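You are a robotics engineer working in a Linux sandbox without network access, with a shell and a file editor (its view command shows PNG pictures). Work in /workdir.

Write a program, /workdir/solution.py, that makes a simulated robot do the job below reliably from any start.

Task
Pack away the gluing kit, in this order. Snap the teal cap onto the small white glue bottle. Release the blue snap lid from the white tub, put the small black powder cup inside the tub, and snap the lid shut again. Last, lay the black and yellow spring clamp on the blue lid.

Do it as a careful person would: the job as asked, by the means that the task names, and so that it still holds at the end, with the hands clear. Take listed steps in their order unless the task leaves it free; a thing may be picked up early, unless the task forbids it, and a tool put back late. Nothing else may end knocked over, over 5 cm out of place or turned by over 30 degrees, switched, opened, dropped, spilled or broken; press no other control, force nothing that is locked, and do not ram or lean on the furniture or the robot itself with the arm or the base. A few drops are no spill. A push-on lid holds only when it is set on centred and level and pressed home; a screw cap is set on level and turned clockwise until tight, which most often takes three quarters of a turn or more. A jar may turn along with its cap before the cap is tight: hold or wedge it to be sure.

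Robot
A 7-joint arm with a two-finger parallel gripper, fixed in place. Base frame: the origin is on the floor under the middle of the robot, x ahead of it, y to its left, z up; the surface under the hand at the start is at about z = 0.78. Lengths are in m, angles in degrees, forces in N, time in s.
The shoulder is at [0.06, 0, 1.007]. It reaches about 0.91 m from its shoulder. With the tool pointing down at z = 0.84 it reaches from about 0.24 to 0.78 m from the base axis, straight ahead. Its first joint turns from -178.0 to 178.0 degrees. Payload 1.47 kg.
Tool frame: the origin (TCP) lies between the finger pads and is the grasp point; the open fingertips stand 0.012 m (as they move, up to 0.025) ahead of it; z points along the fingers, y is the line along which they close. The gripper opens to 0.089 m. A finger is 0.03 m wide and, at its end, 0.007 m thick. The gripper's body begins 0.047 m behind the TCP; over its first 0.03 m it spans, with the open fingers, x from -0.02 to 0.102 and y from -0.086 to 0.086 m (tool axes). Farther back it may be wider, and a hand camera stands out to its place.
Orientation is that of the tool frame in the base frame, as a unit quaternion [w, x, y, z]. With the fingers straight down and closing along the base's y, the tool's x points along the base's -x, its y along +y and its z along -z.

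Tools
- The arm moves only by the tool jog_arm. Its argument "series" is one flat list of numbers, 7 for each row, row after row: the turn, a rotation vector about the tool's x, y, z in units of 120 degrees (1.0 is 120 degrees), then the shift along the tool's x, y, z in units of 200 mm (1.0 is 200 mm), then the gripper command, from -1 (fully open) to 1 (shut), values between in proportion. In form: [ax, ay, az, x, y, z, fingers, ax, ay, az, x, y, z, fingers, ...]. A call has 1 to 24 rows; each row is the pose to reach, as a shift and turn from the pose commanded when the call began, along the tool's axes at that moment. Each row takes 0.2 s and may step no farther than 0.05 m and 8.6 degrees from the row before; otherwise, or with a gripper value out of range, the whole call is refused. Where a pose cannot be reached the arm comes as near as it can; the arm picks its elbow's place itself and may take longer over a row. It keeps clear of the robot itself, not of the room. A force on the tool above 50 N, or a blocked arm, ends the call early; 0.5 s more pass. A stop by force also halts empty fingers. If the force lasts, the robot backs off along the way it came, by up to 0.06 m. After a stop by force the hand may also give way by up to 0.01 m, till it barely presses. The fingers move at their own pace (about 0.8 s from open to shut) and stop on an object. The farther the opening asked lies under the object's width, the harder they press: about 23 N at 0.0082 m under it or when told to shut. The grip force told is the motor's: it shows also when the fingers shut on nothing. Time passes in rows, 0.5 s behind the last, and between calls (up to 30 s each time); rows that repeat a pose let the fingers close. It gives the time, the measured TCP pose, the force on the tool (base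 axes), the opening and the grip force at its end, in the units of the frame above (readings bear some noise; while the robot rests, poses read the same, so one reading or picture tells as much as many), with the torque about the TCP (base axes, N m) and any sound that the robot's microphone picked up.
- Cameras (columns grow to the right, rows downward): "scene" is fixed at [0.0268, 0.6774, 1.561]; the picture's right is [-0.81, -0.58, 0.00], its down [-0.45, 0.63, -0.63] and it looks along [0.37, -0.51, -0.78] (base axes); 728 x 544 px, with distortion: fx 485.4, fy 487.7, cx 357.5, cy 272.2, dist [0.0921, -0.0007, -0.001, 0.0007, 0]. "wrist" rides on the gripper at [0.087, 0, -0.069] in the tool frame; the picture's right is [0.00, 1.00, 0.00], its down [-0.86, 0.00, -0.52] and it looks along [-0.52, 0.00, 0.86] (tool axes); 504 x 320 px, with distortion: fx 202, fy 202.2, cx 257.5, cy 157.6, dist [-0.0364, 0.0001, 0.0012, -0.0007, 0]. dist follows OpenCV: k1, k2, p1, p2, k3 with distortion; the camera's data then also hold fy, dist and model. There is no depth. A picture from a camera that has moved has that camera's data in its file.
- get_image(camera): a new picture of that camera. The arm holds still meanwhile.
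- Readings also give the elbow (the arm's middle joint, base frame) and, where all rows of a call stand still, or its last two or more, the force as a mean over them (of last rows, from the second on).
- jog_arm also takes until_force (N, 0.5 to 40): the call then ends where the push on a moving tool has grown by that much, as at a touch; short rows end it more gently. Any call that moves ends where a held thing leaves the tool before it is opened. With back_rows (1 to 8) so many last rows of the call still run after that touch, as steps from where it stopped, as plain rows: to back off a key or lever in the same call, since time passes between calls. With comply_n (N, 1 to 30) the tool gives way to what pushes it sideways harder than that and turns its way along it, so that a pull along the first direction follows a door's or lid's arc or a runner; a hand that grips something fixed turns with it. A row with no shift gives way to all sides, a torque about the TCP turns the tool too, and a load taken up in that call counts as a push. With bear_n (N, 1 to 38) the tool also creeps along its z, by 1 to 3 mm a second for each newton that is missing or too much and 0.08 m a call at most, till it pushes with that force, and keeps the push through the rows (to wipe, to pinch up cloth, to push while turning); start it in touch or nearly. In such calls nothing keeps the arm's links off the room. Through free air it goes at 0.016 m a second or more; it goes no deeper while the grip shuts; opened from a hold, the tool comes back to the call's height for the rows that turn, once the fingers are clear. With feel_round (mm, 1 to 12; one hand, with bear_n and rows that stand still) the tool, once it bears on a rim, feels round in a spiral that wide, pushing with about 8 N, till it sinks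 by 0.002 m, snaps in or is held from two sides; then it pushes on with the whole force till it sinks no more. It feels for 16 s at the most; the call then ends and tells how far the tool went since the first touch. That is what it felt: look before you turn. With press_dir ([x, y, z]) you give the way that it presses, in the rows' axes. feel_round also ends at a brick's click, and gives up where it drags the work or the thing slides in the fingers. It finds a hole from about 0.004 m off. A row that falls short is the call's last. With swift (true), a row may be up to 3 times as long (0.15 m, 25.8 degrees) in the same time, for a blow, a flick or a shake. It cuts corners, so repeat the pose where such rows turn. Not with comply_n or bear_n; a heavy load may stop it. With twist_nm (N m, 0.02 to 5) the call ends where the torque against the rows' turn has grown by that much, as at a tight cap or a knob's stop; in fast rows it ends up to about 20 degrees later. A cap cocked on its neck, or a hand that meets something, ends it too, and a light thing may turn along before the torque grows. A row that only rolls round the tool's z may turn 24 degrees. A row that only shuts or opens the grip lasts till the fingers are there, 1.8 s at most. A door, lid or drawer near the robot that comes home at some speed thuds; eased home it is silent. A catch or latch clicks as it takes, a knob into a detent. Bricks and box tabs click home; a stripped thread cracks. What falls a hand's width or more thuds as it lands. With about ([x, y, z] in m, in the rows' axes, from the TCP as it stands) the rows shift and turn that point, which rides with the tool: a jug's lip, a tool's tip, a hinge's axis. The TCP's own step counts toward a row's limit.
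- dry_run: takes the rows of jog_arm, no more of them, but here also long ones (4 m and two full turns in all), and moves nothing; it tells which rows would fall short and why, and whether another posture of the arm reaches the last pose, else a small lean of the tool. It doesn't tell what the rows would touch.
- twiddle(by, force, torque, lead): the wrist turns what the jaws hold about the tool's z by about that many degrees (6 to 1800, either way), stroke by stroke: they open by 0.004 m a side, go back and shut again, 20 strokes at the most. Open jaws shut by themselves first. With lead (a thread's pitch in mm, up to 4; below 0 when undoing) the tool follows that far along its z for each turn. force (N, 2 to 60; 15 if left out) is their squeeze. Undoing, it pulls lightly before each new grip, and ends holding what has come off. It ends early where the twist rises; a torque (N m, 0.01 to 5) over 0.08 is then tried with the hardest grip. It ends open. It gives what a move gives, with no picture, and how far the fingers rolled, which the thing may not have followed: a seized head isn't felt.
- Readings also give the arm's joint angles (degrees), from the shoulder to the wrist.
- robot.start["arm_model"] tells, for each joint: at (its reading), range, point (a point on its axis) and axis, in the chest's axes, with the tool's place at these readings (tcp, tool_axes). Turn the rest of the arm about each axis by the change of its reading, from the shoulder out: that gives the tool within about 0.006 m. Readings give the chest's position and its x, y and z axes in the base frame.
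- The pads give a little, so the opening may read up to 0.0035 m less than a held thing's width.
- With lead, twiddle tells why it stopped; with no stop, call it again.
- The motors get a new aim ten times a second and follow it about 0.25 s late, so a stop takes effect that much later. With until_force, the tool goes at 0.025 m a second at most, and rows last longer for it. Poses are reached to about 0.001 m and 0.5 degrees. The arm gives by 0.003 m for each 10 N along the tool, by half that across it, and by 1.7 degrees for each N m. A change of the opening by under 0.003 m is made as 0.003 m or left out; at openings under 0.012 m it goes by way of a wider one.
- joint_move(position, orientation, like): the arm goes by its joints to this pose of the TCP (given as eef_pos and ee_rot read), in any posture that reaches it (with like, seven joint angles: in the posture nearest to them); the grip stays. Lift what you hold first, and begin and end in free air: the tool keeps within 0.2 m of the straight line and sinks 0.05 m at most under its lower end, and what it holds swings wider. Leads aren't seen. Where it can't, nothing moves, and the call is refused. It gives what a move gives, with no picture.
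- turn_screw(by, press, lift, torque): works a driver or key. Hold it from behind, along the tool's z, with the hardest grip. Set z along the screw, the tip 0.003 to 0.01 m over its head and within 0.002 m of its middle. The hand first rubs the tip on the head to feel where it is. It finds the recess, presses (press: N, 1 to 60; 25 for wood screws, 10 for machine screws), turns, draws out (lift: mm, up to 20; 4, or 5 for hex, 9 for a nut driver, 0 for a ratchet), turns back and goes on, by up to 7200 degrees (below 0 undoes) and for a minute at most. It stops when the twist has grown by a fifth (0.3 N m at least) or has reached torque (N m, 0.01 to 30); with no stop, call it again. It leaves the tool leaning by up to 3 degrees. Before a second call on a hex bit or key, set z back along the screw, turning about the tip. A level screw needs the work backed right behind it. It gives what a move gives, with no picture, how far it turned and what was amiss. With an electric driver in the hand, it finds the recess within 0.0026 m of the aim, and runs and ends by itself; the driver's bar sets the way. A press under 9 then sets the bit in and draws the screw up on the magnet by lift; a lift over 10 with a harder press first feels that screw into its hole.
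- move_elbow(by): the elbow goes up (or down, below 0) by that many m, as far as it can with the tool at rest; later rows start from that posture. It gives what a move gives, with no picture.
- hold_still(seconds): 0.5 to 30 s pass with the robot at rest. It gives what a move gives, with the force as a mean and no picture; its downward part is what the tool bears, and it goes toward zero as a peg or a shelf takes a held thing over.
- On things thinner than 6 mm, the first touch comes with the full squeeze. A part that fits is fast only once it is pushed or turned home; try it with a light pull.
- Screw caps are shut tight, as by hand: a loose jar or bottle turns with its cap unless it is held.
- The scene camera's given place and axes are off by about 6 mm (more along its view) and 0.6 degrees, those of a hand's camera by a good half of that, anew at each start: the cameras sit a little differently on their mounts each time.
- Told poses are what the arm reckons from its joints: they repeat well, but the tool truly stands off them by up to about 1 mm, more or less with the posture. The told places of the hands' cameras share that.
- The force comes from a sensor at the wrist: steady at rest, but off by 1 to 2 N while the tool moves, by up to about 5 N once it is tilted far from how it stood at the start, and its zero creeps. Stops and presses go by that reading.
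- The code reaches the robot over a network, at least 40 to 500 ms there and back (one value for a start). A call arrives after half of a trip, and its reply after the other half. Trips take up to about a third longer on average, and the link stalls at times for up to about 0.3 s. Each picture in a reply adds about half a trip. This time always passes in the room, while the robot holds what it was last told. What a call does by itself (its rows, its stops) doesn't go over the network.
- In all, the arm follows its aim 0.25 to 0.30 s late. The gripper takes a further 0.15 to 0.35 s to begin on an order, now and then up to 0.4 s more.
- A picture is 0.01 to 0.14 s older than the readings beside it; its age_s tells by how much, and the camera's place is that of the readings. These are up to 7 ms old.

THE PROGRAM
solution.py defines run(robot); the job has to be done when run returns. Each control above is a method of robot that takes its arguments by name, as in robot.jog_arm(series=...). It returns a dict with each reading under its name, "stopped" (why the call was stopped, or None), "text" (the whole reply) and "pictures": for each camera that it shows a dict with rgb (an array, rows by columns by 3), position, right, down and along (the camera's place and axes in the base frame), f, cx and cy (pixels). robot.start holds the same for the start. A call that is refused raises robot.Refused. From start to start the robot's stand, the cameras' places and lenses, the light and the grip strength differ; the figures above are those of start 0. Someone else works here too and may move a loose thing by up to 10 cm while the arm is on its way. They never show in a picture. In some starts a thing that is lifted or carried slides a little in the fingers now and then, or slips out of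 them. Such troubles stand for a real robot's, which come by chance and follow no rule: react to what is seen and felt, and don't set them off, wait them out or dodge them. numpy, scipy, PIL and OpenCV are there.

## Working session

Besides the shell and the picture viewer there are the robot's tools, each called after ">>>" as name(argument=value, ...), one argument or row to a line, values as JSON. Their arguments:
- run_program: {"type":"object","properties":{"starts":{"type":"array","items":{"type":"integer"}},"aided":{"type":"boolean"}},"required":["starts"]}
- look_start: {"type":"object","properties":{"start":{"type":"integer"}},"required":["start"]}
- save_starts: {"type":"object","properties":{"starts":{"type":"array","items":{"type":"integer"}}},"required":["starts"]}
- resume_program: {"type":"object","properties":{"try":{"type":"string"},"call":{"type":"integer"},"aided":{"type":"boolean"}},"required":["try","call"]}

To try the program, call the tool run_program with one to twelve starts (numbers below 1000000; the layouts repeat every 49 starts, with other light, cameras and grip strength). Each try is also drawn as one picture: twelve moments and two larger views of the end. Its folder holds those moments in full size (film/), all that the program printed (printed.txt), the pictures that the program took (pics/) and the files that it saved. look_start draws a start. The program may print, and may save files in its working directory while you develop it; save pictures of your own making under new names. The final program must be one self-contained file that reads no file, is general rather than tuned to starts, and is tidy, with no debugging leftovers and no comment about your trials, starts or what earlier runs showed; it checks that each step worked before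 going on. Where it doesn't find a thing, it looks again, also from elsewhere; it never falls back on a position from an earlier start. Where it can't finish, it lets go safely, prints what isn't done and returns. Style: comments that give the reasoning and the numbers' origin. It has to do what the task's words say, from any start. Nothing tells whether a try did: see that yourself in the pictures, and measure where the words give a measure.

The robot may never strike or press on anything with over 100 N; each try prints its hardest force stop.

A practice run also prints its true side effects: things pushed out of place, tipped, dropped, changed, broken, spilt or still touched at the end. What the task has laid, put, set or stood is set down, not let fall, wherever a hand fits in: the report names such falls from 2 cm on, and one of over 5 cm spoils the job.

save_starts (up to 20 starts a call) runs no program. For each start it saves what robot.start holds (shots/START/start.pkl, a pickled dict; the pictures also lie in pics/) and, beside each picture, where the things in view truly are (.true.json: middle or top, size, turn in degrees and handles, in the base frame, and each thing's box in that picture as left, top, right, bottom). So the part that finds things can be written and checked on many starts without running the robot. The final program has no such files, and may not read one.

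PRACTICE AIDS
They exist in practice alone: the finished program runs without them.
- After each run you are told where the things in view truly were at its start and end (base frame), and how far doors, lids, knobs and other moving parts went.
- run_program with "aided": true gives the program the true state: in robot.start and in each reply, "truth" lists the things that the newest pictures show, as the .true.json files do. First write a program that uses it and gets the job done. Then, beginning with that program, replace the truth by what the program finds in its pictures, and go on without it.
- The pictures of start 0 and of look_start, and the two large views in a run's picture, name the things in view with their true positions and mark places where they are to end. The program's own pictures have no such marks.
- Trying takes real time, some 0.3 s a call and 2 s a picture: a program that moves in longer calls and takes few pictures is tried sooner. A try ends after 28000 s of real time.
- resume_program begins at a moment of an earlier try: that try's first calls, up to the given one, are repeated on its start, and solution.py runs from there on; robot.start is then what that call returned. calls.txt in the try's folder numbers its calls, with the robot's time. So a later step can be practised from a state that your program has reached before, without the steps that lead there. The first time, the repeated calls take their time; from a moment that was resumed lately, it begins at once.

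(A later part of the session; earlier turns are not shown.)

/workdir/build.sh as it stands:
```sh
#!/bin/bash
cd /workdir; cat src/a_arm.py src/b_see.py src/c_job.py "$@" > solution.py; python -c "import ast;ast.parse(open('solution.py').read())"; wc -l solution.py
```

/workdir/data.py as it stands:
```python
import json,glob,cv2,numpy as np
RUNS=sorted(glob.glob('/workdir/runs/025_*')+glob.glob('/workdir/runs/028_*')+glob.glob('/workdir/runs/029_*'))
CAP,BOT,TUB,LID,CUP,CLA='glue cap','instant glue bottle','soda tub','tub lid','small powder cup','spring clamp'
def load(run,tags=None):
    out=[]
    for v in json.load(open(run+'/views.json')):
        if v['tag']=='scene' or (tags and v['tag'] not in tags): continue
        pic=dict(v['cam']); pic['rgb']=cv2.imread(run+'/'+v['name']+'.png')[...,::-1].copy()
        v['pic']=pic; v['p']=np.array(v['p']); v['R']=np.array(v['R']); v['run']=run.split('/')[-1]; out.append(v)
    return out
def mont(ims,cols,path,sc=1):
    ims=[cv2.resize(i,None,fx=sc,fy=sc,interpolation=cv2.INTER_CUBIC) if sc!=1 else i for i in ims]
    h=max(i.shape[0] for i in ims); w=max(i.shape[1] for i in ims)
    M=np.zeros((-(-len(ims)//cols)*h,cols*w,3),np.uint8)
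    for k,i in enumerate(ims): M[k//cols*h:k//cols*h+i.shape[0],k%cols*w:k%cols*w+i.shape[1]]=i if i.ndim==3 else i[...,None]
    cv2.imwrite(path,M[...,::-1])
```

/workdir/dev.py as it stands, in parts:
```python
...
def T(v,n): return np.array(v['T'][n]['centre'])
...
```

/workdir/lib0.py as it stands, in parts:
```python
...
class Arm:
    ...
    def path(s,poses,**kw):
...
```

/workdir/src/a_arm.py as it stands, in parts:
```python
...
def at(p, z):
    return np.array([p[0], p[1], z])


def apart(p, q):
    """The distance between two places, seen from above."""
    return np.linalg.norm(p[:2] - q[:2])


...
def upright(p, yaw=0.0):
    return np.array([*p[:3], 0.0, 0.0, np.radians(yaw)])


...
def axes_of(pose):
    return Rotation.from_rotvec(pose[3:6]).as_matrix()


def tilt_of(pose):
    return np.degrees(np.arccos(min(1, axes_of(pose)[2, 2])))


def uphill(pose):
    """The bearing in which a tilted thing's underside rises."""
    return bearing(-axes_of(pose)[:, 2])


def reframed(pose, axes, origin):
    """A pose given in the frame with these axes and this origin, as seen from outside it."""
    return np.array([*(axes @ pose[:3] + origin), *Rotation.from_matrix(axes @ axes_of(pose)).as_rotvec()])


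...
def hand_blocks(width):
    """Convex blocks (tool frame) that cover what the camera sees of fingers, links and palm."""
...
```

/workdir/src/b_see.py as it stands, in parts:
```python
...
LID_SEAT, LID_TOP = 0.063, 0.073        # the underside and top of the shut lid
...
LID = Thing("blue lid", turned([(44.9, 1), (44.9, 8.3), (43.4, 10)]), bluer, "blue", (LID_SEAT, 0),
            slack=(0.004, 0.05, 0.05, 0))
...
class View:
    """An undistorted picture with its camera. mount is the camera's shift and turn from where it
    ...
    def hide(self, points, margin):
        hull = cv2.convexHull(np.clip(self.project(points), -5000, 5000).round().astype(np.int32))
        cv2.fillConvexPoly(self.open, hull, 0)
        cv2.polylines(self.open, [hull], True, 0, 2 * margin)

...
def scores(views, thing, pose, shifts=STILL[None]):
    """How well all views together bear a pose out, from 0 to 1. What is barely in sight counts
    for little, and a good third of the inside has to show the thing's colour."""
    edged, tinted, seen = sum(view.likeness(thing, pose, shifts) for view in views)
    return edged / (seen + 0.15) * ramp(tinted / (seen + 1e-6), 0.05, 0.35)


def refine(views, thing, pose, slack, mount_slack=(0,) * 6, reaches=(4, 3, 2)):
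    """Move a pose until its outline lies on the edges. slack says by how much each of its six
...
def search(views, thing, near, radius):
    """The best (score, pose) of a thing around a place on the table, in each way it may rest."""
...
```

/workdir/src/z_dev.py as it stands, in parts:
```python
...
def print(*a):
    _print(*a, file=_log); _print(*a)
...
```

View /tmp/m999331.png

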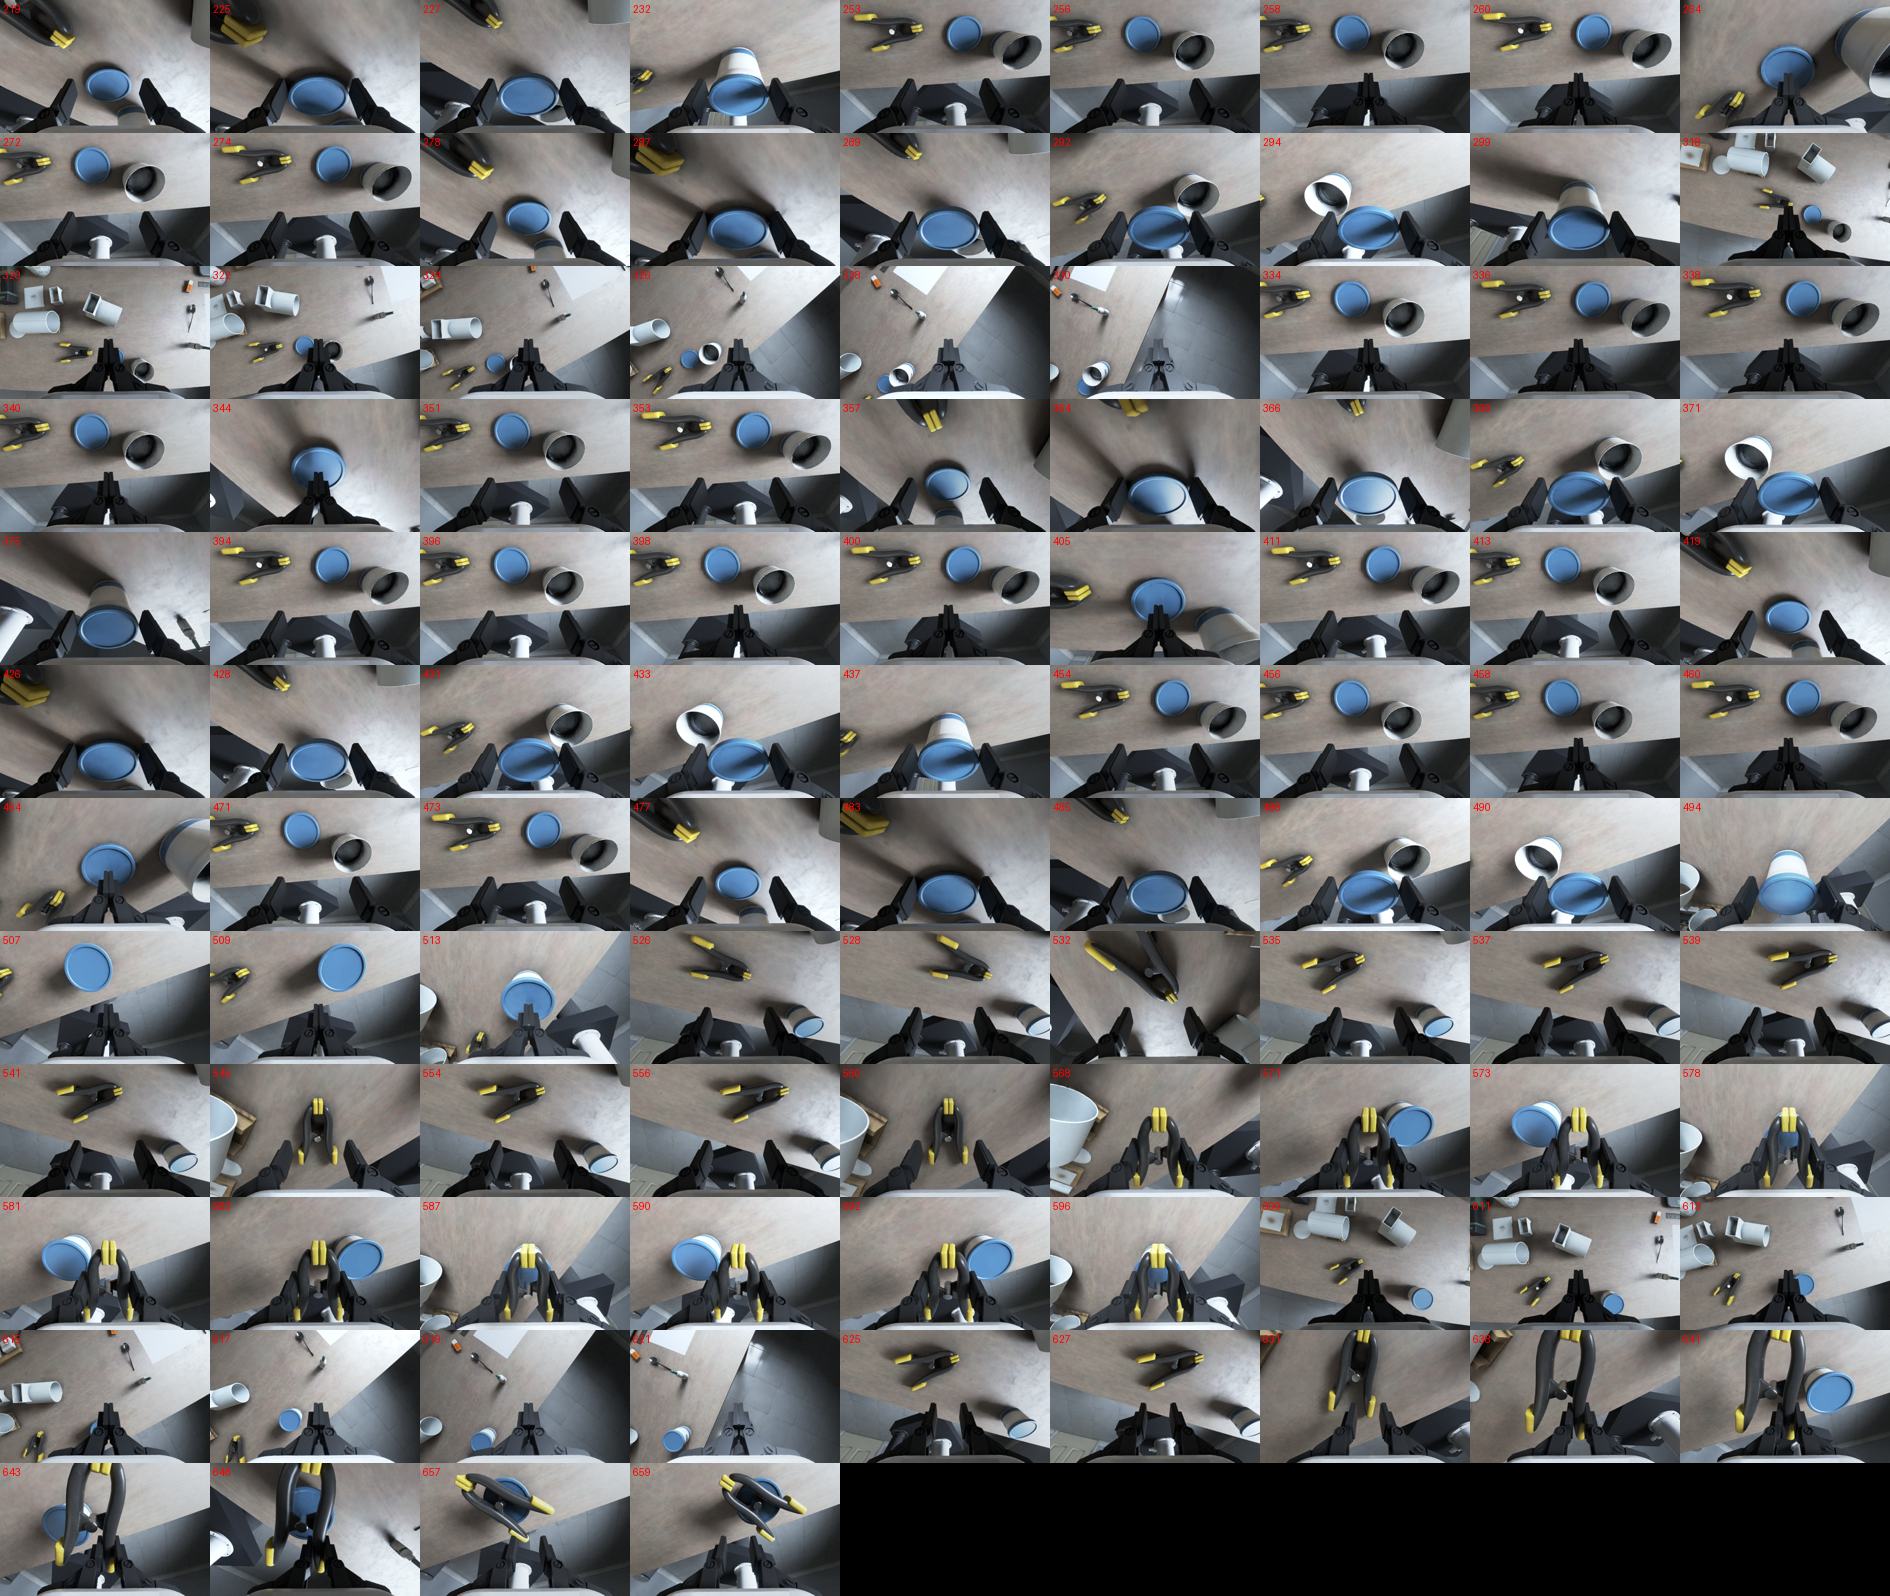

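View /tmp/m500021.png

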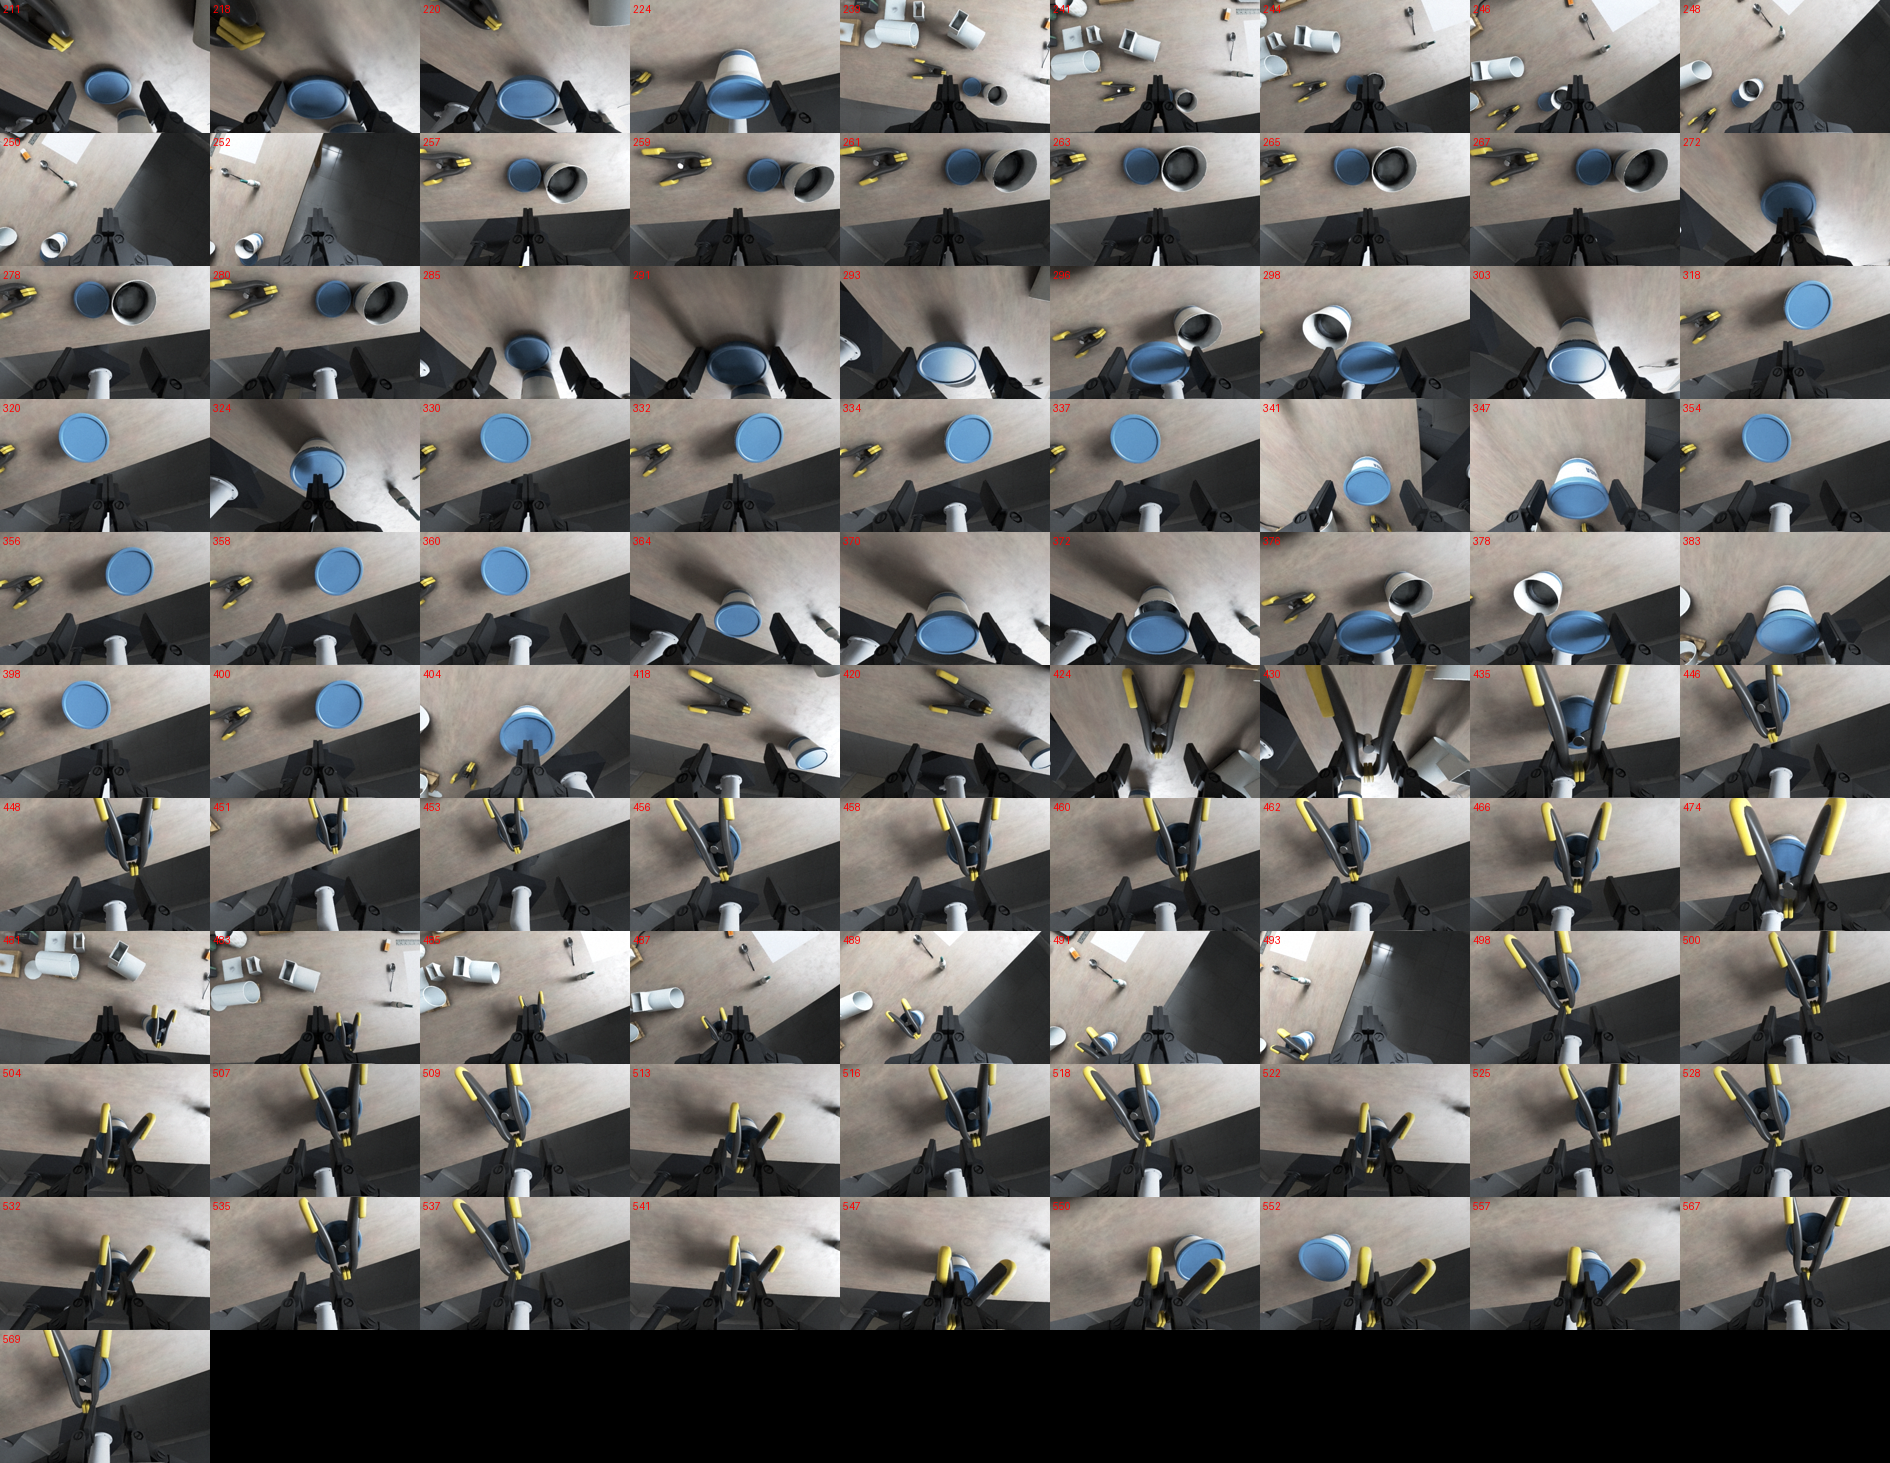

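```bash
cd /workdir && cp solution.py solution_066.py && rm -rf src_bak_066 && cp -r src src_bak_066 && ./build.sh src/z_dev.py
```

```text
1287 solution.py
```

>>> run_program(
  starts=[999331,500021],
  aided=true,
)

```text
start 999331: the program ran to its end; ended at 470 s after 279 calls; force stops 0; side effects: none; picture: runs/067_start999331/film.png
truly, at the start (base frame, m): instant glue bottle middle [0.679, 0.028, 0.823], turned -45.0 degrees; soda tub middle [0.438, 0.156, 0.815], turned -45.0 degrees; small powder cup middle [0.544, 0.262, 0.796], turned -45.0 degrees; spring clamp middle [0.285, 0.425, 0.792], turned -45.0 degrees; tub lid middle [0.438, 0.156, 0.848], turned -45.0 degrees; pipe lamp body middle [0.494, 0.437, 0.836], turned -69.0 degrees
truly, at the end (base frame, m): instant glue bottle middle [0.679, 0.028, 0.823], turned -45.0 degrees; soda tub middle [0.432, 0.154, 0.815], turned -45.0 degrees; spring clamp middle [0.444, 0.136, 0.865], turned -157.0 degrees; tub lid middle [0.432, 0.154, 0.848], turned -67.0 degrees; glue cap middle [0.679, 0.028, 0.86], turned 97.0 degrees; pipe lamp body middle [0.494, 0.437, 0.836], turned -69.0 degrees
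truly, parts that move: kitchen scale tare button slides from 0 (shut) to 2 (open) mm: -0 at the start, -0 to -0 on the way, -0 at the end
Setback: the held thing slipped out of the fingers
The gluing kit is packed away.

start 500021: the program ran to its end; ended at 421 s after 252 calls; force stops 0; side effects: none; picture: runs/067_start500021/film.png
truly, at the start (base frame, m): instant glue bottle middle [0.679, 0.029, 0.823], turned -45.0 degrees; soda tub middle [0.438, 0.156, 0.815], turned -45.0 degrees; small powder cup middle [0.544, 0.262, 0.796], turned -45.0 degrees; spring clamp middle [0.285, 0.425, 0.792], turned -45.0 degrees; tub lid middle [0.438, 0.156, 0.848], turned -45.0 degrees; glue cap middle [0.608, -0.042, 0.794], turned -45.0 degrees
truly, at the end (base frame, m): instant glue bottle middle [0.679, 0.027, 0.823], turned -45.0 degrees; soda tub middle [0.436, 0.157, 0.815], turned -46.0 degrees; spring clamp middle [0.448, 0.137, 0.865], turned -157.0 degrees; tub lid middle [0.436, 0.157, 0.848], turned -67.0 degrees; glue cap middle [0.679, 0.027, 0.86], turned -45.0 degrees; pipe lamp body middle [0.494, 0.437, 0.836], turned -69.0 degrees; teaspoon middle [0.774, 0.117, 0.787], turned 37.0 degrees
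The gluing kit is packed away.
```

```bash
cd /workdir && grep -n "" runs/067_start999331/log.txt | grep -E "find_kit|approach|touch|check_grip|depth|SOUND" | cut -c1-210 | tail -32; python - <<'E'
import glob
for s in (999331,500021):
    calls=[l.split() for l in open(f'runs/066_start{s}/calls.txt')]
    g=[c for c in calls if c[3]=='get_image']
    fs=sorted(glob.glob(f'runs/066_start{s}/pics/*.png'))
    print(s,len(g),len(fs)); print(' '.join(f"{f.split('/')[-1][:3]}:{c[0]}" for f,c in zip(fs,g)))
E
sed -n 195,222p runs/066_start999331/calls.txt | tr '\n' ';'; cat runs/066_start999331/pics/232_wrist.json
```

```text
28: 151.4 #85 check_grip teal cap seat [ 0.   0.5 38.4] pitch -0.1 err [-0.  -0.7 -0.5] tilt 0
30: 155.9 #89 check_grip teal cap seat [ 0.   0.5 38.4] pitch -0.1 err [ 0.6 -1.2 -0.8] tilt 1
32: 159.7 #91 approach glue bottle err [-0.7 -0.5 -0.3] tilt 0 | p [0.6779 0.0277 0.1135] yaw 225(222) pitch -0.3 w 0.0135 f 28
33: 163.1 #93 touch the teal cap off 0.2 mm
38: 181.9 #107 approach teal cap err [-0.8 -0.3 -0.3] tilt 0 | p [0.6782 0.0277 0.1354] yaw 225(222) pitch 0.3 w 0.0000 f 22
39: 186.6 #109 touch the top of the teal cap off -0.7 mm
40: 195.7 #114 SOUND ['heard: snap'] None
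44: 221.8 #126 approach blue lid err [-0.1 -1.1 -0.3] tilt 0 | p [0.439  0.142  0.0441] yaw 272(252) pitch -78.0 w 0.0885 f 0
46: 233.4 #133 SOUND ['heard: pop'] None
51: 264.8 #149 approach blue lid err [ 0.4 -0.6 -1.1] tilt 0 | p [0.4595 0.1655 0.0762] yaw 202(180) pitch 0.2 w 0.0887 f 0
53: 268.2 #152   depth 23.9 true 23.2 rel 1.9
54: 270.2 #154 check_grip blue lid seat [-23.9   0.3  12.3] pitch -0.3 err [ 0.4 -0.9 -1. ] tilt 0
56: 284.8 #161 touch the blue lid off -0.0 mm
63: 312.1 #179 approach powder cup err [ 0.  -0.4 -0.3] tilt 0 | p [0.5445 0.2617 0.0449] yaw 225(197) pitch -0.1 w 0.0220 f 0
65: 317.1 #183 check_grip powder cup seat [-0.4 -0.6 44.9] pitch -0.0 err [-0.  -0.1 -0.6] tilt 1
66: 320.3 #186 check_grip powder cup seat [-0.4 -0.6 44.9] pitch -0.0 err [ 0.1 -0.5 -0.4] tilt 1
68: 327.7 #189 approach white tub err [ 0.1 -1.2 -0.3] tilt 0 | p [0.4385 0.1553 0.0623] yaw 203(181) pitch -0.0 w 0.0360 f 0
69: 331.4 #191 touch the powder cup off -1.2 mm
76: 360.9 #209 approach blue lid err [0.3 0.2 2.3] tilt 0 | p [0.3752 0.287  0.0146] yaw 270(228) pitch -0.0 w 0.0887 f 0
78: 364.3 #212   depth 24.6 true 22.9 rel 2.1
79: 367.3 #214 check_grip blue lid seat [-24.6   0.8  12.2] pitch 6.3 err [ 0.8 -1.4  3.2] tilt 0
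80: 373.1 #218 check_grip blue lid seat [-25.8   0.   15.4] pitch 0.4 err [-0.2 -1.1 -0.3] tilt 14
82: 382.0 #224 approach white tub err [ 4.7  1.9 -0.3] tilt 0 | p [0.4562 0.1641 0.0816] yaw 203(180) pitch 0.3 w 0.0880 f 16
83: 384.6 #226 touch the blue lid off 0.7 mm
88: 402.4 #239 approach blue lid err [ 0.2 -0.6  0.1] tilt 0 | p [0.4321 0.1535 0.1138] yaw 202(180) pitch -0.2 w 0.0000 f 23
89: 406.8 #241 touch the top of the blue lid off -0.0 mm
90: 416.1 #246 SOUND ['heard: snap'] None
94: 438.7 #258 approach spring clamp err [-0.3 -0.6 -0.3] tilt 2 | p [0.283  0.395  0.0258] yaw 314(254) pitch -0.0 w 0.0752 f 0
96: 444.8 #262 check_grip spring clamp seat [19.6 -0.1 26.2] pitch 0.0 err [ 0.   0.5 -0.2] tilt 1
97: 450.8 #266 check_grip spring clamp seat [19.6 -0.1 26.2] pitch 0.0 err [-3.  -1.7  0.3] tilt 4
99: 455.2 #269 approach blue lid err [ 0.1 -0.6  1.2] tilt 0 | p [0.4144 0.1458 0.113 ] yaw 203(180) pitch 0.1 w 0.0575 f 25
100: 459.3 #271 touch the spring clamp off -0.2 mm
999331 147 149
000:1 000:4 001:6 005:8 007:10 010:12 012:14 014:16 017:20 019:22 025:26 027:33 032:36 041:39 045:42 049:45 053:47 057:49 059:51 062:56 064:62 070:66 077:77 082:79 095:83 098:97 102:99 119:103 121:120 126:122 146:126 148:132 153:134 159:145 162:147 174:149 176:151 178:155 181:161 185:164 192:174 195:176 206:178 208:180 210:186 212:192 219:194 225:198 227:218 232:220 253:222 256:224 258:228 260:235 264:237 272:241 274:249 278:251 287:254 289:256 292:260 294:278 299:280 318:282 320:284 322:286 324:288 326:290 328:293 330:295 334:297 336:299 338:303 340:309 344:311 351:315 353:321 357:323 364:326 366:328 369:332 371:350 375:352 394:354 396:356 398:360 400:366 405:368 411:374 413:380 419:382 426:385 428:387 431:391 433:407 437:409 454:411 456:413 458:417 460:423 464:425 471:429 473:435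 477:437 483:440 485:442 488:446 490:458 494:460 507:464 509:476 513:478 526:482 528:485 532:487 535:489 537:491 539:495 541:503 545:505 554:509 556:517 560:520 568:522 571:526 573:529 578:531 581:535 583:538 587:540 590:544 592:556 596:558 609:560 611:562 613:564 615:566 617:568 619:572 621:574 625:578 627:584 631:587 638:589 641:594 643:603 648:605
500021 135 137
000:1 000:4 001:6 005:8 007:10 010:12 012:14 015:16 017:19 019:21 024:25 026:34 031:37 042:40 046:43 050:46 053:48 058:50 060:52 063:56 065:62 070:66 077:75 082:77 093:81 095:93 099:95 114:99 116:115 121:117 140:121 142:128 147:130 154:141 157:143 169:145 171:147 174:151 176:157 180:160 187:169 190:171 200:173 202:175 204:179 206:185 211:187 218:191 220:205 224:207 239:209 241:211 244:213 246:215 248:217 250:221 252:223 257:225 259:227 261:229 263:231 265:235 267:241 272:243 278:247 280:253 285:255 291:258 293:260 296:264 298:278 303:280 318:284 320:290 324:292 330:294 332:296 334:300 337:306 341:312 347:314 354:316 356:318 358:322 360:328 364:330 370:333 372:335 376:340 378:354 383:356 398:360 400:373 404:375 418:379 420:385 424:390 430:400 435:402 446:405 448:407 451:410 453:412 456:414 458:416 460:420 462:427 466:434 474:436 481:438 483:440 485:442 487:444 489:446 491:450 493:452 498:456 500:459 504:461 507:465 509:468 513:470 516:474 518:477 522:479 525:483 528:486 532:488 535:492 537:498 541:501 547:503 550:508 552:517 557:519
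195 335.7 s dry_run;196 339.6 s jog_arm;197 341.4 s jog_arm;198 341.7 s get_image;199 343.1 s jog_arm;200 345.0 s jog_arm;201 346.3 s jog_arm;202 347.7 s jog_arm;203 349.2 s jog_arm;204 350.4 s jog_arm;205 351.7 s jog_arm;206 353.0 s jog_arm;207 354.6 s jog_arm;208 357.6 s jog_arm;209 361.4 s jog_arm;210 362.6 s jog_arm;211 365.2 s jog_arm;212 366.5 s jog_arm;213 368.1 s jog_arm;214 369.5 s jog_arm;215 370.9 s jog_arm;216 373.6 s jog_arm;217 376.1 s jog_arm;218 376.3 s get_image;219 378.1 s jog_arm;220 378.4 s get_image;221 381.2 s jog_arm;222 381.6 s get_image;{"position": [0.5587, 0.2071, 0.9153], "right": [0.3804, -0.9248, 0.0011], "down": [-0.6436, -0.2638, 0.7185], "along": [-0.6642, -0.274, -0.6956], "f": 202.0, "cx": 257.5, "cy": 157.6, "fy": 202.2, "dist": [-0.0364, 0.0001, 0.0012, -0.0007, 0], "model": "radial", "age_s": 0.051}
```

```bash
cd /workdir && grep -E "find_kit" runs/067_start*/log.txt; sed -n 70,82p runs/067_start999331/log.txt | cut -c1-200; cat dev.py; cat > /tmp/rep.py <<'E'
import sys,glob,json
sys.path.insert(0,'/workdir')
from solution_066 import *
from PIL import Image
def pics(run): return sorted(glob.glob(f'/workdir/runs/{run}/pics/*_wrist.png'))[1:]
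CAM=np.array([[0,1,0],[-.857,0,-.515],[-.515,0,.857]])
def mk(f,mount,width,margin=2):
    j=json.load(open(f[:-3]+'json')); j['rgb']=np.array(Image.open(f).convert('RGB'))
    v=View(j,mount)
    R=v.axes.T@CAM; p=v.origin-R@[.087,0,-.069]; v.R,v.p=R,p
    for b in hand_blocks(width): v.hide(p+b@R.T,margin)
    return v
def calib(run,table,lid0):
    F=pics(run); mount=np.zeros(6)
    views=[mk(f,mount,0,12) for f in F[:7]]; close=[mk(f,mount,0,12) for f in F[10:14]]
    lid=upright(at(lid0,table+LID_SEAT))
    slack = (0.01, 0.01, 0, 0, 0, 0), (0.004, 0.004, 0.004, 0.006, 0.006, 0.006)
    lid = refine(close, LID, lid, *slack, reaches=(16, 8, 4))
    lid = refine(close + views, LID, lid, *slack)
    return mount,lid
if __name__=='__main__':
    run='066_start999331'; table=.7797
    mount,lid=calib(run,table,np.array([.438,.156])); print(np.round(mount[:3]*1e3,1),np.round(np.degrees(mount[3:]),2),lid)
    P=lambda n:f'/workdir/runs/{run}/pics/{n:03d}_wrist.png'
    sh=lambda p:(np.round(p[:2],4).tolist(),round((p[2]-table)*1e3,1),round(tilt_of(p),1),round(uphill(p)))
    for a,b,h,g,l,t in ((210,212,219,225,227,232),(272,274,278,287,289,299),(351,353,357,364,366,375),(411,413,419,426,428,437),(471,473,477,483,485,494)):
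        vs=[mk(P(a),mount,.089 if a>210 else .022),mk(P(b),mount,.089 if a>210 else .022)]
        s,p=search(vs,LID,np.array([.37,.27,table]),.13); print(a,'locate %.2f'%s,sh(p))
        hv=mk(P(h),mount,.089); p=refine(vs+[hv],LID,p,LID.slack,reaches=(6,3,2)); print('   hover',sh(p))
        gv=mk(P(g),mount,.088); p=refine([gv],LID,p,(0.004, 0.004, 0, 0, 0, 0), reaches=(8, 4, 2)); print('   grip',sh(p), 'depth %.1f'%(apart(p,gv.p)*1e3))
        seat=reframed(p,gv.R.T,-gv.R.T@gv.p)
        for n in (l,t):
            v=mk(P(n),mount,.088); q=reframed(seat,v.R,v.p); f=refine([v],LID,q,(0.003, 0.003, 0.002, 0.04, 0.04, 0))
            s2=reframed(f,v.R.T,-v.R.T@v.p); ax=axes_of(s2)[:,2]; ax0=axes_of(seat)[:,2]
            print('   held',n,'%.2f -> %.2f'%(scores([v],LID,q)[0],scores([v],LID,f)[0]),np.round(seat[:3]*1e3,1),np.round(np.degrees(ax0[:2]),1),np.round(s2[:3]*1e3,1),np.round(np.degrees(ax[:2]),1))
E
python /tmp/rep.py
```

```text
runs/067_start500021/log.txt:  75.9 #41 find_kit table 0.7803 mount [-0.2  0.7  2.3] [ 0.16  0.1  -0.33] marks 2600
runs/067_start999331/log.txt:  77.8 #42 find_kit table 0.7797 mount [-1.2  3.2 -1.2] [ 0.36 -0.11 -0.21] marks 2617
 334.6 #193 grip 0.022 -> w 0.0220 f 0.0
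 336.8 #194 leave tle [0.679, 0.028, 0.823] t0 tub [0.437, 0.157, 0.815] t0 cup [0.439, 0.156, 0.806] t3 amp [0.285, 0.425, 0.792] t2 lid [0.375, 0.265, 0.785] t0 cap [0.679, 0.028, 0.86] t0
 340.3 #198   search white tub v48 score 0.83 [0.437 0.156 0.78  0.    0.    0.   ] err [-0.1 -1.  -0.3] tilt 0 0.2s
 340.3 #198 cup_in_tub True
 345.0 #202   search blue lid v50 score 0.83 [0.375 0.264 0.78  0.01  0.003 0.   ] err [-0.1 -0.8 -0.2] tilt 0 0.7s
 354.0 #206   confirm blue lid edged 0.83 seen 1.00 rel 1.00 err [ 0.3 -0.8  2.3] tilt 0
 360.9 #209 approach blue lid err [0.3 0.2 2.3] tilt 0 | p [0.3752 0.287  0.0146] yaw 270(228) pitch -0.0 w 0.0887 f 0
 364.3 #211 grip 0.083 -> w 0.0887 f 14.9
 364.3 #212   depth 24.6 true 22.9 rel 2.1
 367.3 #214 check_grip blue lid seat [-24.6   0.8  12.2] pitch 6.3 err [ 0.8 -1.4  3.2] tilt 0
 373.1 #218 check_grip blue lid seat [-25.8   0.   15.4] pitch 0.4 err [-0.2 -1.1 -0.3] tilt 14
 373.1 #218   confirm white tub edged 0.81 seen 0.55 rel 0.99 err [-0.3 -1.1 -0.3] tilt 0
 382.0 #224 approach white tub err [ 4.7  1.9 -0.3] tilt 0 | p [0.4562 0.1641 0.0816] yaw 203(180) pitch 0.3 w 0.0880 f 16
from data import *
import data as D
exec(open('/workdir/src/a_arm.py').read()); exec(open('/workdir/src/b_see.py').read())
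K=dict(cap=CAP,lid=LID,tub=TUB,cup=CUP,bottle=BOTTLE,clamp=CLAMP)
NM=dict(cap=(D.CAP,.014),bottle=(D.BOT,.043),cup=(D.CUP,.016),tub=(D.TUB,.035),lid=(D.LID,.005),clamp=(D.CLA,.012))
def T(v,n): return np.array(v['T'][n]['centre'])
def draw(view,parts,pose,s=4,pad=12,extra=None):
    pts,_,nor=view.outline(parts,pose,90); px=view.project(posed(pts,pose))
    lo=np.clip(px.min(0)-pad,0,[500,316]).astype(int); hi=np.clip(px.max(0)+pad,4,[504,320]).astype(int)
    im=np.clip(view.rgb,0,255).astype(np.uint8)[lo[1]:hi[1],lo[0]:hi[0]]
    if s<0: s=-s/max(im.shape[:2])
    im=cv2.resize(im,None,fx=s,fy=s,interpolation=cv2.INTER_CUBIC)
    for q in px: cv2.circle(im,tuple(((q-lo+.5)*s).astype(int)),1,(255,0,0),-1)
    if extra: cv2.putText(im,extra,(2,12),0,.4,(255,255,0),1)
    return im
def mk(v,mount=None,margin=2):
    w=View(v['pic'],np.array(v['mount']) if mount is None else mount)
    for b in hand_blocks(v['width']): w.hide(v['p']+b@v['R'].T,margin)
    return w
def truepose(v,k):
    n,h=NM[k]
    if k=='clamp': y=v['T'][n]['yaw']; return upright(T(v,n)-heading(y+90)*.022-UP*h,y)
    return upright(T(v,n)-UP*h)
[-1.2  3.2 -1.2] [ 0.36 -0.1  -0.2 ] [0.43883397 0.15520004 0.8427     0.         0.         0.        ]
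210 locate 0.84 ([0.3759, 0.2636], np.float64(0.4), np.float64(0.8), 75)
   hover ([0.3762, 0.2636], np.float64(3.3), np.float64(6.6), 87)
   grip ([0.3772, 0.2629], np.float64(3.3), np.float64(6.6), 87) depth 23.6
   held 227 0.66 -> 0.77 [-23.4   1.8  12.8] [-6.8 -0.3] [-29.3   0.1  17.3] [-4.   0.2]
   held 232 0.53 -> 0.58 [-23.4   1.8  12.8] [-6.8 -0.3] [-25.    2.6  13.8] [-5.7  1.3]
272 locate 0.82 ([0.3769, 0.2609], np.float64(0.0), np.float64(1.1), 149)
   hover ([0.3772, 0.2609], np.float64(2.5), np.float64(6.1), 91)
   grip ([0.3778, 0.2592], np.float64(2.5), np.float64(6.1), 91) depth 23.8
   held 289 0.68 -> 0.77 [-23.8   1.4  12. ] [-6.2 -0.2] [-28.7   0.2  15.7] [-3.7 -0.2]
   held 299 0.65 -> 0.68 [-23.8   1.4  12. ] [-6.2 -0.2] [-28.5   0.3  15.4] [-4.  -0.5]
351 locate 0.84 ([0.3771, 0.2603], np.float64(-0.4), np.float64(1.0), 152)
   hover ([0.3774, 0.2604], np.float64(2.5), np.float64(6.1), 104)
   grip ([0.3799, 0.2592], np.float64(2.5), np.float64(6.1), 104) depth 24.2
   held 366 0.67 -> 0.69 [-24.2   1.4  12.6] [-5.7 -0.9] [-25.8   1.2  13.8] [-4.8 -0.5]
   held 375 0.67 -> 0.77 [-24.2   1.4  12.6] [-5.7 -0.9] [-29.2   0.1  16.6] [-3.2  0.1]
411 locate 0.86 ([0.3795, 0.2598], np.float64(-0.1), np.float64(1.1), 121)
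   hover ([0.3799, 0.2598], np.float64(2.6), np.float64(6.1), 89)
   grip ([0.3815, 0.2584], np.float64(2.6), np.float64(6.1), 89) depth 24.6
   held 428 0.70 -> 0.76 [-24.5   1.5  12.2] [-6.2 -0. ] [-29.4   0.1  16.2] [-3.8  0.4]
   held 437 0.59 -> 0.65 [-24.5   1.5  12.2] [-6.2 -0. ] [-28.6  -0.3  16.1] [-3.8 -0.4]
471 locate 0.87 ([0.3814, 0.2588], np.float64(-0.1), np.float64(0.8), 130)
   hover ([0.3818, 0.2588], np.float64(2.3), np.float64(6.0), 92)
   grip ([0.3825, 0.2569], np.float64(2.3), np.float64(6.0), 92) depth 23.8
   held 485 0.66 -> 0.73 [-23.9   1.4  12.8] [-5.7  0.2] [-29.2  -0.1  16.9] [-3.2  0.1]
   held 494 0.42 -> 0.75 [-23.9   1.4  12.8] [-5.7  0.2] [-25.7   0.2  15.9] [-1.   0.1]
```

```bash
cd /workdir && ls runs | cut -c1-3 | uniq -c | tail -22 | tr '\n' ' '; echo; for d in runs/046_* runs/062_* runs/067_*; do echo "$(basename $d): $(grep -E 'check_grip blue lid|^Setback' $d/log.txt | sed -E 's/.*seat (\[[^]]*\]) pitch ([-0-9.]+).*/\1 \2;/; s/Setback: (.{0,22}).*/!\1;/' | tr -s ' ' | tr '\n' ' ' | cut -c1-260)"; done; cat data.py
```

```text
     12 046       1 047       1 048       1 049       1 050       1 051       1 052       1 053       1 054       1 055       1 056       1 057      12 058       1 059       1 060      12 061      12 062       1 063       1 064      12 065      12 066       2 067 
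046_start60: !the held thing slipped; [-23.5 0.1 11.7] -0.1; [-23.2 -0. 16. ] 0.2; [-31.2 0.3 16.3] 1.0; 
046_start61: [-23.8 -0.5 12.9] -0.3; [-23.9 0. 15.4] -0.8; [-23.9 0. 15.4] -0.8; 
046_start62: [-23.1 -0.3 13.2] 0.1; [-23.8 0. 14.7] -0.4; [-23.8 0. 14.7] -0.4; 
046_start63: [-23. 0.7 12.9] -0.2; [-23.9 0.7 15.5] -0.4; [-23.9 0.7 15.5] -0.4; 
046_start64: [-24. 0.1 12.2] -1.0; !the arm can't reach th; !the arm can't reach th; !the arm can't reach th; !the arm can't reach th; !the arm can't reach th; !the arm can't reach th; !the arm can't reach th; !the arm can't reach th; !the arm can't reach th; !the arm can'
046_start65: [-25.5 -0.5 14.6] -0.3; [-23.1 0.5 15.8] -0.6; [-23.1 0.5 15.8] -0.6; 
046_start66: [-23.5 0.2 12.5] -0.3; [-23.6 0.7 14.3] 1.3; [-23.6 0.7 14.3] 1.3; 
046_start67: [-23.3 0.5 12.2] -0.2; [-24.1 -0.1 15.3] -0.1; [-24.1 -0.1 15.3] -0.1; 
046_start68: [-23.9 0.5 12.8] -0.4; [-25.6 -0.9 17.9] 2.6; [-25.6 -0.9 17.9] 2.6; !the top of the blue li; [-29.5 0.3 13.3] 6.8; [-29.5 0.3 13.3] 6.8; [-29.5 0.3 13.3] 6.8; [-29.5 0.3 13.3] 6.8; 
046_start69: !the lid doesn't sit de; [-24.5 0.2 12.1] -0.1; [-23.5 -0.3 15.7] -0.4; [-23.5 -0.3 15.7] -0.4; 
046_start70: [-23.4 0.7 12.5] -0.5; [-23.8 0.2 15. ] -0.8; [-23.8 0.2 15. ] -0.8; 
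046_start71: !the lid doesn't sit de; !the lid doesn't sit de; [-24.3 0.5 12.3] -0.5; [-23.2 0.5 15.4] -0.5; !the held thing slipped; !the lid doesn't sit de; [-25.9 0. 12.9] 4.2; !the held thing slipped; !the lid doesn't sit de; [-26.9 0. 12.6] 4.4; [-26.9 0. 12.6] 4.4; [
062_start72: [-23.7 -0. 12.4] -0.1; [-22.9 0. 15.8] -0.2; [-22.9 0. 15.8] -0.2; 
062_start73: [-25.4 0.6 12.5] -0.5; [-23.8 0.6 14.5] -0.1; [-23.8 0.6 14.5] -0.1; 
062_start74: [-24.6 -0.1 12.7] 0.2; [-24.2 -0.1 15.2] -0.5; [-24.2 -0.1 15.2] -0.5; 
062_start75: [-23.2 0.9 12.6] -0.3; !the held thing slipped; [-25.5 0.8 12.8] 6.7; [-27.6 1.4 16.1] 4.0; [-26.3 0.8 16.1] 1.2; [-26.3 0.8 16.1] 1.2; 
062_start76: [-24.9 0.7 12.2] -0.2; [-23.5 0.4 15.7] -0.3; [-23.5 0.4 15.7] -0.3; 
062_start77: [-22.8 0.8 12.4] -0.3; [-24.4 2.1 12.8] 6.0; [-26.6 0.8 16.1] 3.6; 
062_start78: [-23. 0.1 12.4] -0.1; [-23.3 1. 15.7] -0.6; [-29.4 0.6 16.2] 0.3; 
062_start79: [-25.1 0.4 12.1] -0.4; [-23.6 0.3 15.6] -0.2; [-23.6 0.3 15.6] -0.2; 
062_start80: [-24.6 -0.3 12.8] -0.3; [-23.4 0.1 15.5] -0.4; [-23.4 0.1 15.5] -0.4; 
062_start81: [-23.5 0.3 12.4] -0.4; [-24.1 -0.2 15.7] -1.4; [-24.1 -0.2 15.7] -1.4; !the blue lid is not at; [-23.9 -0. 15.7] -0.7; [-23.9 -0. 15.7] -0.7; [-23.9 -0. 15.7] -0.7; [-23.9 -0. 15.7] -0.7; !the blue lid is not at; [-23.7 -0.4 15.6] -0.5; [-23.7 -0.4 15.6] -0.5;
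062_start82: [-23.5 0.4 12.2] 0.3; [-23.5 0.1 15.7] 2.3; [-23.5 0.1 15.7] 2.3; 
062_start83: [-23.8 -0.2 12.5] -0.2; [-23.3 0. 15. ] -0.0; [-23.3 0. 15. ] -0.0; 
067_start500021: [-24.3 0.5 12.3] -0.2; [-24.7 1.1 12.8] 6.6; [-31.4 1.1 16.6] 3.9; 
067_start999331: !the held thing slipped; [-23.9 0.3 12.3] -0.3; [-24.6 0.8 12.2] 6.3; [-25.8 0. 15.4] 0.4; 
import json,glob,cv2,numpy as np
RUNS=sorted(glob.glob('/workdir/runs/025_*')+glob.glob('/workdir/runs/028_*')+glob.glob('/workdir/runs/029_*'))
CAP,BOT,TUB,LID,CUP,CLA='glue cap','instant glue bottle','soda tub','tub lid','small powder cup','spring clamp'
def load(run,tags=None):
    out=[]
    for v in json.load(open(run+'/views.json')):
        if v['tag']=='scene' or (tags and v['tag'] not in tags): continue
        pic=dict(v['cam']); pic['rgb']=cv2.imread(run+'/'+v['name']+'.png')[...,::-1].copy()
        v['pic']=pic; v['p']=np.array(v['p']); v['R']=np.array(v['R']); v['run']=run.split('/')[-1]; out.append(v)
    return out
def mont(ims,cols,path,sc=1):
    ims=[cv2.resize(i,None,fx=sc,fy=sc,interpolation=cv2.INTER_CUBIC) if sc!=1 else i for i in ims]
    h=max(i.shape[0] for i in ims); w=max(i.shape[1] for i in ims)
    M=np.zeros((-(-len(ims)//cols)*h,cols*w,3),np.uint8)
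    for k,i in enumerate(ims): M[k//cols*h:k//cols*h+i.shape[0],k%cols*w:k%cols*w+i.shape[1]]=i if i.ndim==3 else i[...,None]
    cv2.imwrite(path,M[...,::-1])
```

```bash
cd /workdir && python - <<'E'
import cv2,numpy as np
ims=[]
for n in (219,225,227,232):
    im=cv2.imread(f'runs/066_start999331/pics/{n}_wrist.png')[150:310,170:350]
    ims.append(cv2.resize(im,None,fx=2.5,fy=2.5,interpolation=cv2.INTER_CUBIC))
im2=[]
for n in (211,218,220,224):
    im=cv2.imread(f'runs/066_start500021/pics/{n}_wrist.png')[150:310,170:350]
    im2.append(cv2.resize(im,None,fx=2.5,fy=2.5,interpolation=cv2.INTER_CUBIC))
cv2.imwrite('/tmp/z.png',np.vstack([np.hstack(ims),np.hstack(im2)]))
E
```

```text
(no output)
```

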